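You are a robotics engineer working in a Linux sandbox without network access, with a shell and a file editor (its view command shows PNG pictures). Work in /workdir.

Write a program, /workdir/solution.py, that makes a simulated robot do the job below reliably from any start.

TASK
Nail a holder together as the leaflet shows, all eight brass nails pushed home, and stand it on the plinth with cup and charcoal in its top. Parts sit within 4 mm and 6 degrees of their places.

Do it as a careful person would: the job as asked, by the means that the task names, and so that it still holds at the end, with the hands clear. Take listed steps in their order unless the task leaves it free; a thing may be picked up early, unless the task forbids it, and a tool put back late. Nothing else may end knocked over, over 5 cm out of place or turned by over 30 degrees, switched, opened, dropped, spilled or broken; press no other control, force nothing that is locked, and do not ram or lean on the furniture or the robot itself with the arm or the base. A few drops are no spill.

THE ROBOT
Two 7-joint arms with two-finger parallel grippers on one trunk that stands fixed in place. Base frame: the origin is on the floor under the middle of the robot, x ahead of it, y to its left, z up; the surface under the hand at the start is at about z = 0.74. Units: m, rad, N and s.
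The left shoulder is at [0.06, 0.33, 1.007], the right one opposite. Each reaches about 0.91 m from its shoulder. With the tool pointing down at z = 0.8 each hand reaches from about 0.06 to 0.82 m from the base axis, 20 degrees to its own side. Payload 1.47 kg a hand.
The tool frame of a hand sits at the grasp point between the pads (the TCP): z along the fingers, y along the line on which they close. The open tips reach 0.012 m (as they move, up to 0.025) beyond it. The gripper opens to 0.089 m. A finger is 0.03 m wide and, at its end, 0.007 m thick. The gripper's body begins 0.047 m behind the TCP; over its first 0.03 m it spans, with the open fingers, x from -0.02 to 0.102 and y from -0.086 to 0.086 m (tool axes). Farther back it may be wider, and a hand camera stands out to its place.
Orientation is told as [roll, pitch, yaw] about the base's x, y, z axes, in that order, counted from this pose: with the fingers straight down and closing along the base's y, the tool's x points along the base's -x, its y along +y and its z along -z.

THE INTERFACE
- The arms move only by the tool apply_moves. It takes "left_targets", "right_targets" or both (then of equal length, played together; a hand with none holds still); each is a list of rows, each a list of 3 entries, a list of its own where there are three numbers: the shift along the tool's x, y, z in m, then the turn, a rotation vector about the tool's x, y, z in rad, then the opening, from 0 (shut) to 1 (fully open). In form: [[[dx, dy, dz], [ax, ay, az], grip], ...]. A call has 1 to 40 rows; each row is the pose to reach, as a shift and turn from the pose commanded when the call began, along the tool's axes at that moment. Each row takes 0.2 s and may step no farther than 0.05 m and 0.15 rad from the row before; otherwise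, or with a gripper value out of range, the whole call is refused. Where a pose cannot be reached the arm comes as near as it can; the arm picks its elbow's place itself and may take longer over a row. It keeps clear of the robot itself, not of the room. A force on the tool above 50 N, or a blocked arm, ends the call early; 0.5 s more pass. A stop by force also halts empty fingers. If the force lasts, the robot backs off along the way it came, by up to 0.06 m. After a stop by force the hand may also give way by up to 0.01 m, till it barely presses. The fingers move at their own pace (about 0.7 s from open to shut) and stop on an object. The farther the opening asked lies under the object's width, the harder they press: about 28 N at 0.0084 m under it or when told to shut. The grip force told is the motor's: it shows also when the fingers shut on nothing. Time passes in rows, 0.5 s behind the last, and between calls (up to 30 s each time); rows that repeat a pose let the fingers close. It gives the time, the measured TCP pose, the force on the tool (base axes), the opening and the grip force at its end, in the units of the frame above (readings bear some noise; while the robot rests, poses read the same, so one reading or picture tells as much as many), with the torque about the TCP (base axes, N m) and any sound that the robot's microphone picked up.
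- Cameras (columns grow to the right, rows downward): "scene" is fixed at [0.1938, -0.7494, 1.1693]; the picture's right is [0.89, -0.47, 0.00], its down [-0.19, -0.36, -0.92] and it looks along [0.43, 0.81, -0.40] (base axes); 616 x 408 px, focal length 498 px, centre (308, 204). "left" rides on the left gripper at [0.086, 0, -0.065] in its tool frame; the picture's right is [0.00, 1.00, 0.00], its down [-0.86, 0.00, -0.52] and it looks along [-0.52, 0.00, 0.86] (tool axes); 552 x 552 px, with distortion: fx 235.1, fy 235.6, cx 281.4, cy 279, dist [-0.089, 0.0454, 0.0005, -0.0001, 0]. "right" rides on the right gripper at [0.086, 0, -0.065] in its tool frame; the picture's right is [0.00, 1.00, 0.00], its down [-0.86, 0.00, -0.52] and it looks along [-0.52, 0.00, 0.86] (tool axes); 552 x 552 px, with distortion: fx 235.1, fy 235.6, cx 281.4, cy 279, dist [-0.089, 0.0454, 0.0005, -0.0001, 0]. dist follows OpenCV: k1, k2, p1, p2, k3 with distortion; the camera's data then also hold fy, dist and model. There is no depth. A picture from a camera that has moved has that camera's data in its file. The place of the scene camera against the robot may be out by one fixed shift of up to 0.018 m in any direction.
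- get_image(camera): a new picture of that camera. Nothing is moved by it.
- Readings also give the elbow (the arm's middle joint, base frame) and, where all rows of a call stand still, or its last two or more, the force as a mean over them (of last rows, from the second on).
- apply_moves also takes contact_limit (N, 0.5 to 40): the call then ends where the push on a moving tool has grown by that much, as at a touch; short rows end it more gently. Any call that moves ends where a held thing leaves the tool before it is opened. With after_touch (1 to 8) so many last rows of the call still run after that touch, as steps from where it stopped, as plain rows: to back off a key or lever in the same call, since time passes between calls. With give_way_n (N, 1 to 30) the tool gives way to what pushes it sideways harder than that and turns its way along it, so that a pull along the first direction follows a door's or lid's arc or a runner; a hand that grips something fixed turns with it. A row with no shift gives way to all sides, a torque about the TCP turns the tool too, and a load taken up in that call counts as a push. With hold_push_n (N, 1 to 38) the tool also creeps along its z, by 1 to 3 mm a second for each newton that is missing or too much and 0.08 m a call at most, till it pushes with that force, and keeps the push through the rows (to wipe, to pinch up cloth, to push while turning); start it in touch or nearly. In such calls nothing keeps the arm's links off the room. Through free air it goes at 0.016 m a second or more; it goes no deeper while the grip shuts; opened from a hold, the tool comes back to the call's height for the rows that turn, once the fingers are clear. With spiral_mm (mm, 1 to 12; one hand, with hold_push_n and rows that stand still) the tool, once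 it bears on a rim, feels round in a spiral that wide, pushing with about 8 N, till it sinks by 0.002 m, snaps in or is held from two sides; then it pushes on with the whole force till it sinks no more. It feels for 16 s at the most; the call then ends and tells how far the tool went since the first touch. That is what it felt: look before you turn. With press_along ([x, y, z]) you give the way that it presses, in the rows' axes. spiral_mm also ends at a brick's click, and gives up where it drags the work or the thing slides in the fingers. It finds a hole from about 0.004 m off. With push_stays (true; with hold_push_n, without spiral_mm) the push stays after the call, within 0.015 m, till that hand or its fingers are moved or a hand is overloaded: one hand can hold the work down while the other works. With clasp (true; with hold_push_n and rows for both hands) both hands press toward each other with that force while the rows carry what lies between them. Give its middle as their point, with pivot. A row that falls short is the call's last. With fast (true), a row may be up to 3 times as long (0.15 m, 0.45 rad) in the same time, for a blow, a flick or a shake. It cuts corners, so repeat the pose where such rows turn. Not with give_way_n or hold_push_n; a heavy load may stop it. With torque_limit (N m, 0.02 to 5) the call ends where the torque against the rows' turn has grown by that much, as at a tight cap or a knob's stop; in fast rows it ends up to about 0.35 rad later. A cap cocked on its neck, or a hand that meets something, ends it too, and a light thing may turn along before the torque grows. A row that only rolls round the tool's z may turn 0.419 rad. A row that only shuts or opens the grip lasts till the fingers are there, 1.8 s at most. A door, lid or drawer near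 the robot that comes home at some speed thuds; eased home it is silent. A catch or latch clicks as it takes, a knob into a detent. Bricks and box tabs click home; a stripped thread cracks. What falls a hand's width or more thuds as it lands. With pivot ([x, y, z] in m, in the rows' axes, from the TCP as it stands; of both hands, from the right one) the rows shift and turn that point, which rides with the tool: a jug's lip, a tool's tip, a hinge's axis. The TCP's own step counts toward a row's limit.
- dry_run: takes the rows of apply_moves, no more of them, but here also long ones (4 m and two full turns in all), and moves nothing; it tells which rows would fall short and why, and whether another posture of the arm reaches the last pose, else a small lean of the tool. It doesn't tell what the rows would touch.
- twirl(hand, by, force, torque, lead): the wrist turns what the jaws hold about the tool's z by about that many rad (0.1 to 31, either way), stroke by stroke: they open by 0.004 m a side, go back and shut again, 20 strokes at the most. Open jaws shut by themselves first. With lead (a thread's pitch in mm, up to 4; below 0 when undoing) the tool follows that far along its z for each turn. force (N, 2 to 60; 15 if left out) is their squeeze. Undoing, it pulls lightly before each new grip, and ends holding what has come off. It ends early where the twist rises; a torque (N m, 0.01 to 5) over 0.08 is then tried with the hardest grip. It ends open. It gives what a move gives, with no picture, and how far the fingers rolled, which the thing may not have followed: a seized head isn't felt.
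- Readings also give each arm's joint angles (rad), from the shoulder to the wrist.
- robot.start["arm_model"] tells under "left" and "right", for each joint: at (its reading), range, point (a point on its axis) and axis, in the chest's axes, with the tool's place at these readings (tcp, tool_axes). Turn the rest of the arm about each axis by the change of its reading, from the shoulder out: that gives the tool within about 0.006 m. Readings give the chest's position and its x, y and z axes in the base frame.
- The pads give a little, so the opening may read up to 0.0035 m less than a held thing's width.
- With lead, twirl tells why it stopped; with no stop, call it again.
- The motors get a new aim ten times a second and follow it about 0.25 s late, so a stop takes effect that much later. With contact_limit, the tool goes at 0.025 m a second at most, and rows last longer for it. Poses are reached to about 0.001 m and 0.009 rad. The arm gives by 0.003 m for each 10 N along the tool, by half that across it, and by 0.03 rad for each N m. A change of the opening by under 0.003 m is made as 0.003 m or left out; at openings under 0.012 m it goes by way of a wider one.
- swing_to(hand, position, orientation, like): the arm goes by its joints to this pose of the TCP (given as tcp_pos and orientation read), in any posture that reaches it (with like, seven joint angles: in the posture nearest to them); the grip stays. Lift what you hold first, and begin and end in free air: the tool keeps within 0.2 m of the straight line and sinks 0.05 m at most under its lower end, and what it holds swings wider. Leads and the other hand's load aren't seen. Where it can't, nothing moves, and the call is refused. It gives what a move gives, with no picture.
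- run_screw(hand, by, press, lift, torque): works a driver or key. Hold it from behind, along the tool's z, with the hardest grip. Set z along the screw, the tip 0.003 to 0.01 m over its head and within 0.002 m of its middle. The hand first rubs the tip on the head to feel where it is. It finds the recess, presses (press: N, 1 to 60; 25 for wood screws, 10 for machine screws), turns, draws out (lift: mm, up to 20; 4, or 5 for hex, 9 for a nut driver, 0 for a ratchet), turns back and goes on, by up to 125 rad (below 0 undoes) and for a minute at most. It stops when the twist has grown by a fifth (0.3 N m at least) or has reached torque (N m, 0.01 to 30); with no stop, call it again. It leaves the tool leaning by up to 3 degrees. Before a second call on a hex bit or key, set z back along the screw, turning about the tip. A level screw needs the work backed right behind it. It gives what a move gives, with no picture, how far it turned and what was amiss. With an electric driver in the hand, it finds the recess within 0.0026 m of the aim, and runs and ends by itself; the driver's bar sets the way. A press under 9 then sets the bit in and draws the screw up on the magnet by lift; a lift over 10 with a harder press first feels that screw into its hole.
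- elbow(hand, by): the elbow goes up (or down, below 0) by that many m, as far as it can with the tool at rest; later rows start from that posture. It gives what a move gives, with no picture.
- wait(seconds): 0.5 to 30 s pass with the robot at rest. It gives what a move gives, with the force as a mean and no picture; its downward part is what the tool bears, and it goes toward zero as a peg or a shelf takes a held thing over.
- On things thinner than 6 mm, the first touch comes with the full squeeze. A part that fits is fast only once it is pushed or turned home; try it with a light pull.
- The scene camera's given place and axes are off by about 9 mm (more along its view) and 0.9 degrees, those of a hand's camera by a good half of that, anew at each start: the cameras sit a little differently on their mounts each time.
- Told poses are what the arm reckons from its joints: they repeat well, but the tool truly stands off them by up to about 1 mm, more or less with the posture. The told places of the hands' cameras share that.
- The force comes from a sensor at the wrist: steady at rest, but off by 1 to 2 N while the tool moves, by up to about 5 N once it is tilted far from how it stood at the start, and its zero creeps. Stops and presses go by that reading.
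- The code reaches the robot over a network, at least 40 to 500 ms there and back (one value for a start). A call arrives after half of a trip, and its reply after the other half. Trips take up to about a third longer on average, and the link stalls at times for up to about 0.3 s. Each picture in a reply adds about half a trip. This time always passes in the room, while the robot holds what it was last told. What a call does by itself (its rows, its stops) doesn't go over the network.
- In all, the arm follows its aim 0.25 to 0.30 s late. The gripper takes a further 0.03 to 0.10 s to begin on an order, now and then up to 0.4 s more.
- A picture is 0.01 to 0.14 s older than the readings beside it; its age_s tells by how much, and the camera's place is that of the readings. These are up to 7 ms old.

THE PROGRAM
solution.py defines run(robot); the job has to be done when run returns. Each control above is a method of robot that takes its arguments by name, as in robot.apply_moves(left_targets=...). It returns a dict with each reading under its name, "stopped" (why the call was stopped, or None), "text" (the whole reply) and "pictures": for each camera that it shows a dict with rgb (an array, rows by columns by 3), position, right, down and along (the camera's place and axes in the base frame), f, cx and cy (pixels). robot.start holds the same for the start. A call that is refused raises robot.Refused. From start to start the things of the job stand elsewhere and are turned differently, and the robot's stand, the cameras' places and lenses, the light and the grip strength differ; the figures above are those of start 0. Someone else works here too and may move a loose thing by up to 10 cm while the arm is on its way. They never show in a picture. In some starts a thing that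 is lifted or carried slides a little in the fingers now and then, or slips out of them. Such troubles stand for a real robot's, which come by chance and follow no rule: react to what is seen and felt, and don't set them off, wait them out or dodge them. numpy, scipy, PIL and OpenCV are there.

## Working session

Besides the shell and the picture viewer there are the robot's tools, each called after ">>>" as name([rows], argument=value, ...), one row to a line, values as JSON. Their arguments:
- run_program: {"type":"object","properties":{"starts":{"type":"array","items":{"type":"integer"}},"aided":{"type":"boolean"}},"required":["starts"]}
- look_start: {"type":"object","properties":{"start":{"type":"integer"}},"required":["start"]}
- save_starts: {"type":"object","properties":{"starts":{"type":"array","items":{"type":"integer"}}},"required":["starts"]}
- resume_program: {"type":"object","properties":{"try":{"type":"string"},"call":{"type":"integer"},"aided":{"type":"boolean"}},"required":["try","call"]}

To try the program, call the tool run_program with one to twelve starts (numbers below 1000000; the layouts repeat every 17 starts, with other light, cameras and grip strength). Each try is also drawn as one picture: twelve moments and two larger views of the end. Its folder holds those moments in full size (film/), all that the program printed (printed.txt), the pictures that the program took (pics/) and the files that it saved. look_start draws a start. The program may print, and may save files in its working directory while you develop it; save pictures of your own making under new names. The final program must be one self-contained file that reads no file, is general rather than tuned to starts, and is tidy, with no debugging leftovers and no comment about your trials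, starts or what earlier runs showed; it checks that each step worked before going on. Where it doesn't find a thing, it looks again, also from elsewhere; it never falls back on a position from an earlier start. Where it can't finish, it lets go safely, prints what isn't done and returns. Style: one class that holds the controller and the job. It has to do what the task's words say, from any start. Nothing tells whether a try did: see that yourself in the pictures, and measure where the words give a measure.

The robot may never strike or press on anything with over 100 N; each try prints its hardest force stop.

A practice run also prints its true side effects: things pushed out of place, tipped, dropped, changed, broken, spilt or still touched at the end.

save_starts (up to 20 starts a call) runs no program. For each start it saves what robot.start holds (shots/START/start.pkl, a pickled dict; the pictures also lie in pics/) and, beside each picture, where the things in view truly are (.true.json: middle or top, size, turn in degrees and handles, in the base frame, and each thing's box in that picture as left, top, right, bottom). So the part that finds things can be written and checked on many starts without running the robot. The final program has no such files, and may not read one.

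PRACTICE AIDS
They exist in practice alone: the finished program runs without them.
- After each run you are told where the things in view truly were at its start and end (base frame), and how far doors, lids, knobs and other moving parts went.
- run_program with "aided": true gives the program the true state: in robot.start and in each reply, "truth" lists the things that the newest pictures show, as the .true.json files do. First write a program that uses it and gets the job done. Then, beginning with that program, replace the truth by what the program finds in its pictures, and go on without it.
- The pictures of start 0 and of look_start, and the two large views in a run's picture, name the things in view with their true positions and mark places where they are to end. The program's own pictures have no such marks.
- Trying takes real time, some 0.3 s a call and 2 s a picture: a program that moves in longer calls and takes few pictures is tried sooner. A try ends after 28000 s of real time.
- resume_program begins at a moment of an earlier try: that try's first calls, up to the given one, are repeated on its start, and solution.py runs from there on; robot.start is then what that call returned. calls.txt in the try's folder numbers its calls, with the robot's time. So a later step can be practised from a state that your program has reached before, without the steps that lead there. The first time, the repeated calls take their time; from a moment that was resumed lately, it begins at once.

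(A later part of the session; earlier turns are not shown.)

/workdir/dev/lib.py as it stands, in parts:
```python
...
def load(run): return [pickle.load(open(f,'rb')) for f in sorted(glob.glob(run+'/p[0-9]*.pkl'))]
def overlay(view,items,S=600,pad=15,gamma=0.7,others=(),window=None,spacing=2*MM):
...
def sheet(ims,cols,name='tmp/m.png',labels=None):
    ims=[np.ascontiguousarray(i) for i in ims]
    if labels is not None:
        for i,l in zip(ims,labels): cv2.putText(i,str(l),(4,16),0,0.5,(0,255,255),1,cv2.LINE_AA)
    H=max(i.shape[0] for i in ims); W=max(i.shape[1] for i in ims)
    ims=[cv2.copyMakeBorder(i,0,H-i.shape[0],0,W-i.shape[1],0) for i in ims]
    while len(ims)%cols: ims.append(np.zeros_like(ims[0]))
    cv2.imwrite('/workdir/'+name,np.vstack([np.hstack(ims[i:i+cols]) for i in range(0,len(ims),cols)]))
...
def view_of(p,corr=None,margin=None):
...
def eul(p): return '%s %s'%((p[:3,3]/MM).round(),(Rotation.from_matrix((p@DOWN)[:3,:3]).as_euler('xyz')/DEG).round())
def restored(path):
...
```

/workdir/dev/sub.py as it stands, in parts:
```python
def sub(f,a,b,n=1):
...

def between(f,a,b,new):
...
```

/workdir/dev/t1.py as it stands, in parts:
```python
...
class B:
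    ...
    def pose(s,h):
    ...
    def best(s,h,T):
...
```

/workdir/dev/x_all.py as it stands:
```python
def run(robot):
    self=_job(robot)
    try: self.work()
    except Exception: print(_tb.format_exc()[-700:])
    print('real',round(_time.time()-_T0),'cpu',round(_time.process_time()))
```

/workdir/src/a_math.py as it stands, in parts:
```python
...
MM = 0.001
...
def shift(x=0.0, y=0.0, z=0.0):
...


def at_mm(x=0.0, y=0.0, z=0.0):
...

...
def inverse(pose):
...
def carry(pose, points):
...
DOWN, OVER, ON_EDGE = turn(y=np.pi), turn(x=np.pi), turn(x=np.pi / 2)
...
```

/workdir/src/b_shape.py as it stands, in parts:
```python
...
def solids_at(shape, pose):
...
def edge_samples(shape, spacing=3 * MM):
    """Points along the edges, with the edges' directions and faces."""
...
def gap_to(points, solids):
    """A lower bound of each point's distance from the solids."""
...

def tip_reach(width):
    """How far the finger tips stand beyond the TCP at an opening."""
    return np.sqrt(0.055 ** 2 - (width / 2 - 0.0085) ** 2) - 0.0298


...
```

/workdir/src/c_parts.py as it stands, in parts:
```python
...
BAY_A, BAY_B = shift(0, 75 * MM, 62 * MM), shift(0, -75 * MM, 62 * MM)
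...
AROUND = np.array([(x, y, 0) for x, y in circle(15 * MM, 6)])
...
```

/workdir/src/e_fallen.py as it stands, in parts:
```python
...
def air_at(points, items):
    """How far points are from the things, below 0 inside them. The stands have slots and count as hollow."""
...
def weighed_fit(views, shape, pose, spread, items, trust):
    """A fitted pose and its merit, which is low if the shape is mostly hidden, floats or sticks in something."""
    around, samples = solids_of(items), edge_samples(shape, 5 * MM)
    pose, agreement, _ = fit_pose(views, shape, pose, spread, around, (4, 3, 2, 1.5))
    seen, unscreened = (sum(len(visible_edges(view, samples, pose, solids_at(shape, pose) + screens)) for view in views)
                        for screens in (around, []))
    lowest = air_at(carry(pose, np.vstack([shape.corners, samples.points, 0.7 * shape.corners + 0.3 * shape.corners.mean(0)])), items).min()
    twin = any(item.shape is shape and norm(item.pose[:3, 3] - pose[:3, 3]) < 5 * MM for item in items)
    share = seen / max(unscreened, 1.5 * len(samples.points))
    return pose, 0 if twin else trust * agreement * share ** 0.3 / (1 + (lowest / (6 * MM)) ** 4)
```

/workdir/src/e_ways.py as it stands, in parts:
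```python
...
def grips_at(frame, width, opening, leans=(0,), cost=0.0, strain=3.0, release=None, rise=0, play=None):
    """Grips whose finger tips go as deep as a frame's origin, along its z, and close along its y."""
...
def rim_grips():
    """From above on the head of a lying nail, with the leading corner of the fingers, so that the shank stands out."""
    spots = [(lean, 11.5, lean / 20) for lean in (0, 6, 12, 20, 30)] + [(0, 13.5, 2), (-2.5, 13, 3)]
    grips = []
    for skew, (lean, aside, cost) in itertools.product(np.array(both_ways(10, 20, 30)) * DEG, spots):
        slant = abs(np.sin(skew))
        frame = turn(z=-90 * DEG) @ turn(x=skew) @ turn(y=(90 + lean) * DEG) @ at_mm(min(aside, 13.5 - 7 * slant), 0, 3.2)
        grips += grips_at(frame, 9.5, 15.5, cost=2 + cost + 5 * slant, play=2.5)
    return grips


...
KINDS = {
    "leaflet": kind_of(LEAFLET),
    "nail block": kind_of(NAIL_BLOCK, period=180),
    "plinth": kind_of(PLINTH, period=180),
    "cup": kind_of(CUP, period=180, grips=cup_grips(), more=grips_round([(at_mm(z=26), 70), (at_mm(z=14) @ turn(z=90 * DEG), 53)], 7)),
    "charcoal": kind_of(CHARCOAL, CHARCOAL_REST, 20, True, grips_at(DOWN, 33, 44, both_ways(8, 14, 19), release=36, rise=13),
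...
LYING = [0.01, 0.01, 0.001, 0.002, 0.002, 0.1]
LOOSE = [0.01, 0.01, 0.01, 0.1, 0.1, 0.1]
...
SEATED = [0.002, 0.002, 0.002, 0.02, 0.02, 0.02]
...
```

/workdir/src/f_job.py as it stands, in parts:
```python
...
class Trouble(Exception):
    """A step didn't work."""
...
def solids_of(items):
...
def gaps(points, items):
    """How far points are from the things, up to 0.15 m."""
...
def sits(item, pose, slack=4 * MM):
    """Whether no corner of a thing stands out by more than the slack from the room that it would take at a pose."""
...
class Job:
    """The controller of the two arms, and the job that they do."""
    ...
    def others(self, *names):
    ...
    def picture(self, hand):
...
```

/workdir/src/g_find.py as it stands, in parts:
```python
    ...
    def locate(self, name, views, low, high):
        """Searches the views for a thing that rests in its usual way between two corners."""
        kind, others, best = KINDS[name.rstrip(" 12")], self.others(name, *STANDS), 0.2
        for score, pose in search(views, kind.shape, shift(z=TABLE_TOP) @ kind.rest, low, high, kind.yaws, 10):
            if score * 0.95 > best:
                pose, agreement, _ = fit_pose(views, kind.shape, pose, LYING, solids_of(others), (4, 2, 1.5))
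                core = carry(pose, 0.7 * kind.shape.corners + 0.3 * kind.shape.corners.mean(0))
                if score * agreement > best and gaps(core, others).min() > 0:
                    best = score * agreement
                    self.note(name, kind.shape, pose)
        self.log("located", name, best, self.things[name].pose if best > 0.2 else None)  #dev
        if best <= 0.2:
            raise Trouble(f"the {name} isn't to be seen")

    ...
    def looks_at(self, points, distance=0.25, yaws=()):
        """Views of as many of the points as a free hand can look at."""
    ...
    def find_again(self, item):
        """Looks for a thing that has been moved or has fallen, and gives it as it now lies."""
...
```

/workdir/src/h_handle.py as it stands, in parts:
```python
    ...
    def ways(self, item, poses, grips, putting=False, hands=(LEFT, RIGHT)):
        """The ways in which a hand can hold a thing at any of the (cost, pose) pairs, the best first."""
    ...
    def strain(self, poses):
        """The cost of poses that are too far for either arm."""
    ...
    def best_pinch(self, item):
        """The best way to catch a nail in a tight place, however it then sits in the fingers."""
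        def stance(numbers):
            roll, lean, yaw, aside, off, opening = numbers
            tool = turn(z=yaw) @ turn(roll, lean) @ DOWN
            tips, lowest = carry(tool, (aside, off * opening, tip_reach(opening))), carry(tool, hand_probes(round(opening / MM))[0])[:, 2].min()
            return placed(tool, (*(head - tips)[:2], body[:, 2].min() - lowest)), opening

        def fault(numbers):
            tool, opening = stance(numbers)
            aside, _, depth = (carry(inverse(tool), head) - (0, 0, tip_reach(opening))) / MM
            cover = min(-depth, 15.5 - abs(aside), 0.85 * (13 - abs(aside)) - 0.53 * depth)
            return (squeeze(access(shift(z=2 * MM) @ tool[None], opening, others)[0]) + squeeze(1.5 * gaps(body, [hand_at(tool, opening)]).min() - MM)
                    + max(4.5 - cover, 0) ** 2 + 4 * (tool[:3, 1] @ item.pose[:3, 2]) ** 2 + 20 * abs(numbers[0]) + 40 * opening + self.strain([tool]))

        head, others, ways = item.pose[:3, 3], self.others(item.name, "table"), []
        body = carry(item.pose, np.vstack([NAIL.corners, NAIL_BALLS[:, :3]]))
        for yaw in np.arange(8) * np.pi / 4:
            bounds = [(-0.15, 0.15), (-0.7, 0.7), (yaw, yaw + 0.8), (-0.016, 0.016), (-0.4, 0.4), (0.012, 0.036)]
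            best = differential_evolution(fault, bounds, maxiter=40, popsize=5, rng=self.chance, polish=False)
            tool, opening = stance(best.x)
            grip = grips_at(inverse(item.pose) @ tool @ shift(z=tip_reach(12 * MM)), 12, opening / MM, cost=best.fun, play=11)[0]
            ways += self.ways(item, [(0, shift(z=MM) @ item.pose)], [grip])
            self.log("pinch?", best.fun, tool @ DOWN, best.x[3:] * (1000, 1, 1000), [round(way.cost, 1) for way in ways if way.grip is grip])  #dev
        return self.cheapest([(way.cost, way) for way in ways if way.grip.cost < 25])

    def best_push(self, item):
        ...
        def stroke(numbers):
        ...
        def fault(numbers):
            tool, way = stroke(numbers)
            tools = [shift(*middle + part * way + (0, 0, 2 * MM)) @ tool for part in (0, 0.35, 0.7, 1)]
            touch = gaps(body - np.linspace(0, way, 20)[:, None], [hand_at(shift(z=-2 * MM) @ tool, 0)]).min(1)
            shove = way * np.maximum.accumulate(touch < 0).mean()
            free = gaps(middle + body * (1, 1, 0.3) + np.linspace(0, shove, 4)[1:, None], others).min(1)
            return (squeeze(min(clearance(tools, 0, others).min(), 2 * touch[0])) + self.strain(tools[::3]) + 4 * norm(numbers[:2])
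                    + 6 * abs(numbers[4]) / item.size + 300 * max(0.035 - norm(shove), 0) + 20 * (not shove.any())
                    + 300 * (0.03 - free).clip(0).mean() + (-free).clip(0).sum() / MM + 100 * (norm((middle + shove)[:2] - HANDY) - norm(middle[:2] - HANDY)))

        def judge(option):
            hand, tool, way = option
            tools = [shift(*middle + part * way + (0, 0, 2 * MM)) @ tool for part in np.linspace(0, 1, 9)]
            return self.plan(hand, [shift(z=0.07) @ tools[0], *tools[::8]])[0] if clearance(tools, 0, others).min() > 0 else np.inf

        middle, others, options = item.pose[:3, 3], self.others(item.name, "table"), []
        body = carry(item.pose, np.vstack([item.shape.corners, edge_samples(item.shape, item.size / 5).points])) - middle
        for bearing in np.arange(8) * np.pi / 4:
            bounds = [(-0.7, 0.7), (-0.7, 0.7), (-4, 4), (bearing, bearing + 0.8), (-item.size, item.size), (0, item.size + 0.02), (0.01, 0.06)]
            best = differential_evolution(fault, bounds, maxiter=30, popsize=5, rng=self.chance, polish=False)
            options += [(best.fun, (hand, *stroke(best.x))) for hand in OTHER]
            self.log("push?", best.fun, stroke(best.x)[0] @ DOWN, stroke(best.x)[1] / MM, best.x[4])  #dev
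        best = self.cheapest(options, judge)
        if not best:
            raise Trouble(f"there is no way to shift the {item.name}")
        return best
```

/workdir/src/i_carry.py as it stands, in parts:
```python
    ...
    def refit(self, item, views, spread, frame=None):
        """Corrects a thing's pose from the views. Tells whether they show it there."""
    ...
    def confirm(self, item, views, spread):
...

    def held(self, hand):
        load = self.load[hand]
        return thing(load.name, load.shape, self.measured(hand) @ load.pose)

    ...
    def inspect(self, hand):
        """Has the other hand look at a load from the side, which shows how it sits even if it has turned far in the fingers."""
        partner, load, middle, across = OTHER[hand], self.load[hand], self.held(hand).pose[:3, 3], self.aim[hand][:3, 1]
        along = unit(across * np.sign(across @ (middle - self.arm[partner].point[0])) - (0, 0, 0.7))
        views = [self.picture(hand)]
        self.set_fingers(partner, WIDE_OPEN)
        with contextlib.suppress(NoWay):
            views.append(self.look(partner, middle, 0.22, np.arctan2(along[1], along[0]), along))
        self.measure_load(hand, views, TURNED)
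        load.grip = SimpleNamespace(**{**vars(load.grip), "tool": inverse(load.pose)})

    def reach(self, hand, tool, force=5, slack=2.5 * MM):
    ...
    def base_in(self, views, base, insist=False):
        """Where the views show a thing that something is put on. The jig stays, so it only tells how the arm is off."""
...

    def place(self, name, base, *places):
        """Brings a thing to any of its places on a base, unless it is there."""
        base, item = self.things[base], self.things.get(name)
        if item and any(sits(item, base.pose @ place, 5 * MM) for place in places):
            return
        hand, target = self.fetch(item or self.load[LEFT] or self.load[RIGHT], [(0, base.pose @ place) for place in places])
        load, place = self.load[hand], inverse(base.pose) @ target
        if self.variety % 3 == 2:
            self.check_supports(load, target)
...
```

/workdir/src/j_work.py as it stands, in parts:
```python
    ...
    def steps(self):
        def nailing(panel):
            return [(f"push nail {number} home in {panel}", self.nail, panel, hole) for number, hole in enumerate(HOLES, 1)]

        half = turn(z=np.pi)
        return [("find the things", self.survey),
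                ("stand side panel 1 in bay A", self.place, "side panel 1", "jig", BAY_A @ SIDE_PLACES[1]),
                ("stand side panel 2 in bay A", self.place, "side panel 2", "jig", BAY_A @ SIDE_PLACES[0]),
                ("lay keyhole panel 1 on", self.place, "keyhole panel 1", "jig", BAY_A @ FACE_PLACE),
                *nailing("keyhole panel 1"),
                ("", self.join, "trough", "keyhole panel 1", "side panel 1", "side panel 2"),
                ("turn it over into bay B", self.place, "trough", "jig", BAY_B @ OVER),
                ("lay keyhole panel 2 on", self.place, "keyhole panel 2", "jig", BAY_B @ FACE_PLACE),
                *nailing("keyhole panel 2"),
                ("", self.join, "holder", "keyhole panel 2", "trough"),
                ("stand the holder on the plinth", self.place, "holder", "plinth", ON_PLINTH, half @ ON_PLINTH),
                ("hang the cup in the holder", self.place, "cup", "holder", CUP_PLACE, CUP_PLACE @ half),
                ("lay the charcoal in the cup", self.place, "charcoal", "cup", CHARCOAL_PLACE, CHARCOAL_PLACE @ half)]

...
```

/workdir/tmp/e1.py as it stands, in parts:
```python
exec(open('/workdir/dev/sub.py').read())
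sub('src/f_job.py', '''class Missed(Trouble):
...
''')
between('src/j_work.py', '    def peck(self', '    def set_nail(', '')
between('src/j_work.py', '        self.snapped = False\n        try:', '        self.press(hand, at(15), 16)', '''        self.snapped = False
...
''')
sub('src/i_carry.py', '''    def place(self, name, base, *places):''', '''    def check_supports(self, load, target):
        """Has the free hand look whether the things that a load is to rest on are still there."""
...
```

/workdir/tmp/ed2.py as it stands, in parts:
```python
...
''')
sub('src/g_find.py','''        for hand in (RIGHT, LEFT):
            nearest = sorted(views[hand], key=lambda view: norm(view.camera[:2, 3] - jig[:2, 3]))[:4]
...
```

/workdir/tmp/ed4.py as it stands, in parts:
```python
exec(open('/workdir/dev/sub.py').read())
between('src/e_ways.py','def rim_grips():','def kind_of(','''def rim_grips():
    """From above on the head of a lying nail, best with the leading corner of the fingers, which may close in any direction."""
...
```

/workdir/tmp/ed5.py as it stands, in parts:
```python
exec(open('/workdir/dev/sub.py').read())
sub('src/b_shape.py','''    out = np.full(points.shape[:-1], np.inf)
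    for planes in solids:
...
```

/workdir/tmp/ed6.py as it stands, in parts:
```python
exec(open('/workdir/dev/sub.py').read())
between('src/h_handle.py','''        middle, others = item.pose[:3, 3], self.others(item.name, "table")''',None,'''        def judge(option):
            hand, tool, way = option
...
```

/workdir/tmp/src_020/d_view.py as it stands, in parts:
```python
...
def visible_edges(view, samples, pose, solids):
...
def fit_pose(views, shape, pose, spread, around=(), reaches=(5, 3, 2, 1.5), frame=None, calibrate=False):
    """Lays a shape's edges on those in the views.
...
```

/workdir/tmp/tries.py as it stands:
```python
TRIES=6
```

```bash
cd /workdir && cat > tmp/e.py <<'E'
exec(open('/workdir/dev/sub.py').read())
sub('src/e_ways.py','for lean in (0, 6, 12, 20, 30)] + [(0, 13.5','for lean in (0, 6, 12, 20)] + [(0, 13.5')
sub('src/h_handle.py','''            grip = grips_at(inverse(item.pose) @ tool @ shift(z=tip_reach(12 * MM)), 12, opening / MM, cost=best.fun, play=11)[0]
            ways += self.ways(item, [(0, shift(z=MM) @ item.pose)], [grip])
''','''            grip = grips_at(inverse(item.pose) @ shift(z=1.5 * MM) @ tool @ shift(z=tip_reach(12 * MM)), 12, opening / MM, cost=best.fun, play=11)[0]
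            ways += self.ways(item, [(0, item.pose)], [grip])
''')
sub('src/h_handle.py','''            tools = [shift(*middle + part * way + (0, 0, 2 * MM)) @ tool for part in (0, 0.35, 0.7, 1)]
''','''            tools = stages(tool, way)
''')
sub('src/h_handle.py','''            tools = [shift(*middle + part * way + (0, 0, 2 * MM)) @ tool for part in np.linspace(0, 1, 9)]
''','''            tools = stages(tool, way)
''')
sub('src/h_handle.py','''        def fault(numbers):
            tool, way = stroke(numbers)''','''        def stages(tool, way):
            return [shift(*middle + part * way + (0, 0, 2 * MM)) @ tool for part in np.linspace(0, 1, 9)]

        def fault(numbers):
            tool, way = stroke(numbers)''')
sub('src/h_handle.py','self.strain(tools[::3])','self.strain(tools[::8])')
sub('src/h_handle.py','maxiter=30, popsize=5','maxiter=40, popsize=5')
between('src/i_carry.py','''        views = [self.picture(hand)]
        seen = self.base_in(views, base)
        pose, agreement''',None,'''        views = [self.picture(hand)]
        if not self.seated(item, base, place, views):
            views += self.looks_at([item.pose[:3, 3] + offset for offset in 4 * AROUND[::2]], 0.2)
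            if not self.seated(item, base, place, views):
                self.confirm(item, views, LOOSE)
                raise Trouble(f"the {name} doesn't sit in its place")
''')
sub('src/i_carry.py','''    def place(self, name, base, *places):''','''    def seated(self, item, base, place, views):
        """Whether the views show a thing in its place on a base."""
        target = self.base_in(views, base) @ place
        item.pose, agreement, _ = fit_pose(views, item.shape, target, SEATED, solids_of(self.others(item.name, "table")), (4, 3, 2, 1.5))
        self.log("sits", item.name, agreement, inverse(target) @ item.pose)  #dev
        return (agreement > 0.6 or self.refit(item, views, LOOSE)) and sits(item, target)

    def place(self, name, base, *places):''')
sub('src/i_carry.py','''    def held(self, hand):''','''    def check(self, name):
        """Looks whether a thing still stands where it did."""
        item = self.things[name]
        self.confirm(item, self.looks_at([item.pose[:3, 3]] * 2, 0.22, (np.pi / 2, np.pi)), LYING)

    def held(self, hand):''')
sub('src/j_work.py','''                ("stand the holder on the plinth"''','''                ("", self.check, "plinth"),
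                ("stand the holder on the plinth"''')
E
python3 tmp/e.py; python3 dev/build.py dev/x_all.py; cat dev/t_fallen.py | head -30
```

```text
built 2283
unused: []
unknown attrs: []
exec(open('/workdir/dev/lib.py').read())
ims=[]
for s in map(int,sys.argv[2:]):
    self=restored(sorted(glob.glob('runs/017_start%d/state*.pkl'%s))[0])
    P=load('runs/017_start%d'%s)[1:13]; A=[view_of(p,self.correction[p['cam']]) for p in P]
    for drop in ('cup','charcoal','side panel 1'):
        it=self.things[drop]; O=self.others(drop); c=it.pose[:2,3]; V=sorted(A,key=lambda v:norm(v.camera[:2,3]-c))[:5]
        t=time.time(); K=search_fallen(V,it.shape,O,c-0.2,c+0.2,self.chance)
        F=[fit_pose(V,it.shape,k,LOOSE,solids_of(O),(4,3,2,1.5))[:2] for k in K]
        ok=[cdist(carry(p,it.shape.corners),carry(it.pose,it.shape.corners)).min(1).max()<0.006 for p,a in F]
        print(s,drop,round(time.time()-t),''.join('+-'[not o] for o in ok),max([round(f[1],2) for f,o in zip(F,ok) if o],default=0),max([round(f[1],2) for f,o in zip(F,ok) if not o],default=0),'true',round(fit_pose(V,it.shape,it.pose,LOOSE,solids_of(O),(4,3,2,1.5))[1],2),eul(inverse(it.pose)@F[0][0]@DOWN),flush=True)
        ims.append(overlay(V[0],[(it.shape,F[0][0])],250))
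sheet(ims,6,sys.argv[1])
```

```bash
cd /workdir && cat > tmp/t3.py <<'E'
exec(open('dev/lib.py').read())
self=restored('runs/028_start42/state0308.pkl'); self.taken_from=np.eye(4)
P=[pickle.load(open('runs/028_start42/p%03d.pkl'%i,'rb')) for i in range(43,48)]
V=[view_of(p) for p in P]; it=self.things['trough']; c=it.pose[:2,3]
Job.lookouts=lambda s,p:[(V,c-0.2,c+0.2)]
Job.log=lambda s,*a:print(a[:3],eul(a[3]@DOWN),a[4])
self.find_again(it)
E
OMP_NUM_THREADS=1 python3 tmp/t3.py & OMP_NUM_THREADS=1 python3 tmp/t2.py a | grep -v "^table"; wait
```

```text
('found', 'trough', np.float64(0.2343609616197613)) [584. 295. 821.] [-1.  0. -1.] [0.18 0.   0.   0.   0.   0.   0.   0.   0.18 0.18 0.2  0.21 0.23 0.21 0.04 0.17 0.17 0.08 0.02 0.01 0.01 0.   0.   0.   0.   0.   0.03 0.17 0.03 0.16 0.05 0.14 0.07 0.06 0.11 0.04 0.03 0.02 0.01
 0.11 0.   0.2  0.   0.14 0.06 0.19 0.16 0.01 0.14]
   push 21.6 [-18. -19.  24.] [  -5.   34. -159.] [10.  9.  0.] -2.2
   push 20.5 [-13. -26.  24.] [  -7.   34. -158.] [ 7. 14.  0.] -0.3
   push 21.4 [  1. -29.  24.] [ -18.   36. -168.] [-1. 12.  0.] 0.1
   push 13.3 [ 12. -15.  23.] [  33.   27. -101.] [-53.  -1.   0.] 17.0
   push 9.4 [11.  2. 23.] [  31.   36. -103.] [-43. -25.   0.] 8.6
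   push 12.3 [10. -0. 23.] [   9.   43. -127.] [-37. -41.   0.] 10.3
   push 21.1 [-16.  -3.  23.] [  13.   39. -115.] [  0. -44.   0.] -10.6
   push 21.9 [-23. -16.  24.] [ -21.   33. -173.] [22. -2.  0.] -10.3
right [11.  2. 23.] [  31.   36. -103.] [-42.91163624 -25.32999908   0.        ]Traceback (most recent call last):
  File "/workdir/tmp/t3.py", line 7, in <module>
    self.find_again(it)
    ~~~~~~~~~~~~~~~^^^^
  File "<string>", line 1611, in find_again
Trouble: the trough isn't to be seen
```

```bash
cd /workdir && cat > tmp/t3.py <<'E'
exec(open('dev/lib.py').read())
self=restored('runs/028_start42/state0308.pkl'); self.taken_from=np.eye(4)
P=[pickle.load(open('runs/028_start42/p%03d.pkl'%i,'rb')) for i in range(43,48)]
V=[view_of(p) for p in P]; it=self.things['trough']; J=self.things['jig'].pose; O=self.others('trough')
print(eul(it.pose@DOWN),eul(J@BAY_A@DOWN),[p['name'] for p in P],[t['centre'] for t in P[0]['truth'] if 'panel' in t['name']])
for z in (0,3,6):
    p,m=weighed_fit(V,it.shape,at_mm(z=z)@J@BAY_A,LOOSE,O,1); s=edge_samples(it.shape,5*MM)
    print(eul(p@DOWN),m,fit_pose(V,it.shape,p,LOOSE,solids_of(O),(1.5,))[1],[[len(visible_edges(v,s,p,solids_at(it.shape,p)+k)) for v in V] for k in (solids_of(O),[])],len(s.points),air_at(carry(p,np.vstack([it.shape.corners,s.points])),O).min())
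sheet([overlay(v,[(it.shape,p)],300) for v in V],5)
E
OMP_NUM_THREADS=1 python3 tmp/t3.py
```

```text
[583. 295. 847.] [-0.  0. -0.] [583. 295. 802.] [ 0. -0. -0.] ['look<looks_at', 'look<looks_at', 'look<looks_at', 'look<looks_at', 'look<looks_at'] [[0.582, 0.333, 0.802], [0.582, 0.258, 0.802], [0.622, 0.491, 0.764], [0.583, 0.296, 0.834]]
[583. 296. 802.] [-0.  0. -0.] 0.16633921111983382 0.7596200088620079 [[144, 178, 178, 214, 110], [144, 218, 208, 250, 110]] 464 -0.00018381428359829505
[583. 296. 802.] [-0.  0. -0.] 0.16615840825909936 0.7582797701877965 [[144, 178, 178, 214, 110], [144, 218, 208, 250, 110]] 464 -0.0001765858422423175
[583. 296. 802.] [-0.  0. -0.] 0.16624731235583687 0.7585119495499383 [[144, 178, 178, 214, 110], [144, 218, 208, 250, 110]] 464 -0.0001757921916230032
```

```bash
cd /workdir && cat > tmp/e.py <<'E'
exec(open('/workdir/dev/sub.py').read())
sub('src/e_fallen.py','samples.points, 0.7 * shape.corners + 0.3 * shape.corners.mean(0)]','samples.points, core_of(shape)]')
sub('src/g_find.py','''                core = carry(pose, 0.7 * kind.shape.corners + 0.3 * kind.shape.corners.mean(0))
                if score * agreement > best and gaps(core, others).min() > 0:''','''                if score * agreement > best and gaps(carry(pose, core_of(kind.shape)), others).min() > 0:''')
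sub('src/b_shape.py','''def tip_reach(width):''','''def core_of(shape):
    """Points inside a shape, but not deep in a hollow."""
    points = 0.7 * shape.corners + 0.3 * shape.corners.mean(0)
    gap = gap_to(points, shape.solids)
    return points[gap < max(gap.min(), 0) + MM]


def tip_reach(width):''')
E
python3 tmp/e.py; python3 - <<'E'
exec(open('/workdir/dev/lib.py').read())
for k,v in KINDS.items(): print(k,len(v.shape.corners),len(core_of(v.shape)),round(gap_to(core_of(v.shape),v.shape.solids).max()/MM,1))
self=restored('runs/028_start42/state0308.pkl'); self.taken_from=np.eye(4)
P=[pickle.load(open('runs/028_start42/p%03d.pkl'%i,'rb')) for i in range(43,48)]
V=[view_of(p) for p in P]; it=self.things['trough']; c=it.pose[:2,3]
Job.lookouts=lambda s,p:[(V,c-0.2,c+0.2)]
Job.log=lambda s,*a:print(a[:3],eul(a[3]@DOWN),a[4])
self.find_again(it)
E
```

```text
leaflet 16 16 -4.1
nail block 8 8 -1.9
plinth 84 84 -1.6
cup 120 8 1.9
charcoal 96 96 -2.4
side panel 104 104 -1.1
keyhole panel 164 164 -1.1
nail 32 32 0.3
fallen nail 32 32 0.3
trough 372 82 -1.0
holder 536 164 3.2
('found', 'trough', np.float64(0.7318701172263445)) [583. 296. 802.] [-0.  0. -0.] [0.18 0.   0.   0.   0.   0.   0.   0.   0.18 0.18 0.2  0.21 0.23 0.23 0.31 0.73 0.73 0.08 0.02 0.01 0.01 0.01 0.   0.   0.   0.   0.03 0.17 0.03 0.16 0.05 0.14 0.07 0.06 0.11 0.04 0.03 0.02 0.01
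 0.11 0.   0.2  0.   0.14 0.06 0.19 0.16 0.01 0.14]
```

```bash
cd /workdir && dev/L 028_start36 466 477 200 | cut -c1-190; echo; dev/L 028_start39 78 86 200 | cut -c1-190
```

```text
#466 1061s move r <[587.2 6.8 907.3] [0 40.2 -90.2]> e [0.2 0.2 0.3] F [0 0.8 -1.6] w 2.2 24.6
#467 1066s swing r <[427.3 -298 885.2] [-47.2 -61.9 133.5]> e [-0.2 -0.2 0.2] F [0.2 0.8 -1.6] w 2.2 24.2 q [-0.6 0.2 0.1 2.4 1.1 1.5 0.1]
#468 1068s swing l <[434.1 37.9 991.9] [-0.8 4.3 36.1]> e [-0.3 -0.3 0.3] F [-0.1 0.8 -0.6] w 15.5 0.1 q [-0.2 0 0.9 2 0.1 1.2 -1.9]
#469 1071s swing l <[486.8 -186.6 941.8] [-69.8 -20.2 -0.1]> e [0.1 -0.2 0.2] F [3.1 2.2 -0.6] w 15.5 0 q [-0.3 1.2 1.2 2 -0.7 -0.2 -2.5]
#470 1071s pic 71 l hand_over<fetch
#471 1073s move l <[420.4 -214.2 905.8] [-69.8 -20.2 0]> e [0.6 0.2 -0.2] F [3.1 1.6 -0.9] w 15.5 0.2
#472 1073s pic 72 l hand_over<fetch
#472 1073s refit fallen nail 9 0.9243 <[422.9 -260.4 891.9] [132.9 61.8 46.5]> by [-2.2898 -1.8781 -1.5402] [-0 -0 0] True
#473 1075s move l <[417.2 -214.4 908] [-69.8 -20.2 0]> e [0.1 -0.6 0.2] F [2.5 1.6 -0.7] w 15.5 0.1
#474 1078s move l <[420.2 -240.7 898.2] [-69.8 -20.2 0]> e [-0.3 0.3 -0.3] F [2.6 1.8 -0.7] w 15.5 0.1
#475 1079s move l <[420.6 -239.7 899.4] [-69.9 -20.2 0]> e [0.1 1.3 0.9] F [2.4 5.4 0.8] w 0 21.9
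#476 1080s move l <[420.8 -241.2 898] [-69.9 -20.2 0]> e [0.3 -0.2 -0.5] F [3.1 1.8 -0.6] w 15.8 0.1
#476 1080s TROUBLE the left hand missed the fallen nail 9 
#476 1080s === STATE 476 trouble
#477 1084s move l <[413.8 -189.4 916] [-69.9 -20.2 0]> e [-0.2 -0 -0.2] F [2.9 1.8 -0.5] w 15.8 0

#78 174s swing l <[420.2 300.4 960.2] [-0.2 0.2 180]> e [0.2 0.4 0.2] F [0.2 -0.5 -0.3] w 88.7 0.1 q [-0 -0.4 0.1 2.4 0 1.1 0]
#79 177s swing r <[335.8 -4.1 871.2] [5 -0.2 -92.1]> e [0.4 -0.2 -0.2] F [-0.1 -0.7 -0.6] w 88.7 0 q [1.5 -0 -0.6 2.4 -0.1 0.7 -0.5]
#80 178s move r <[335.4 -4.4 855.9] [5 -0.1 -91.6]> e [0 -0.5 -0.5] F [-0.1 -1 -0.4] w 88.7 0.1
#81 178s pic 22 r take<fetch
#81 178s refit nail 3 0.9609 <[336.8 -26.6 744.4] [-178.8 89.9 -87.5]> by [0.1995 -0.1378 -0.1237] [-0.0851 -0.0014 3.0554] True
#82 180s move r <[334.9 -3.9 856.3] [5 -0 -88.8]> e [0.5 0.2 0.1] F [-0.1 -0.8 -0.5] w 7.5 0.1
#83 185s move r <[334.6 -4 766] [5 -0 -88.8]> e [0.2 0.1 3.3] F [-0.2 -0.8 -0.4] w 7.5 0.1 stopped in row 12 (right hand): CONTACT
#84 186s move r <[334.6 -4 766] [5 -0 -88.8]> e [0.2 0.1 0] F [-0.4 -0.6 -0.6] w 0 18.8
#85 187s move r <[334.6 -4 766] [5 -0 -88.8]> e [0.2 0.1 0] F [-0.2 -0.7 -0.4] w 8.2 0
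#85 187s TROUBLE the right hand missed the nail 3 
#85 187s === STATE 85 trouble
#86 192s move r <[334.4 -4.7 836.1] [5 -0 -88.8]> e [0 -0.6 0.1] F [0.3 -1 -0.7] w 8.2 0
```

```bash
cd /workdir && echo "TRIES = 8" > tmp/tries.py && python3 dev/build.py dev/x_all.py tmp/tries.py && df -h . | tail -1 && du -sh runs
```

```text
built 2290
unused: []
unknown attrs: []
/dev/vda        252G  8.6G   73G  11% /
7.1G	runs
```

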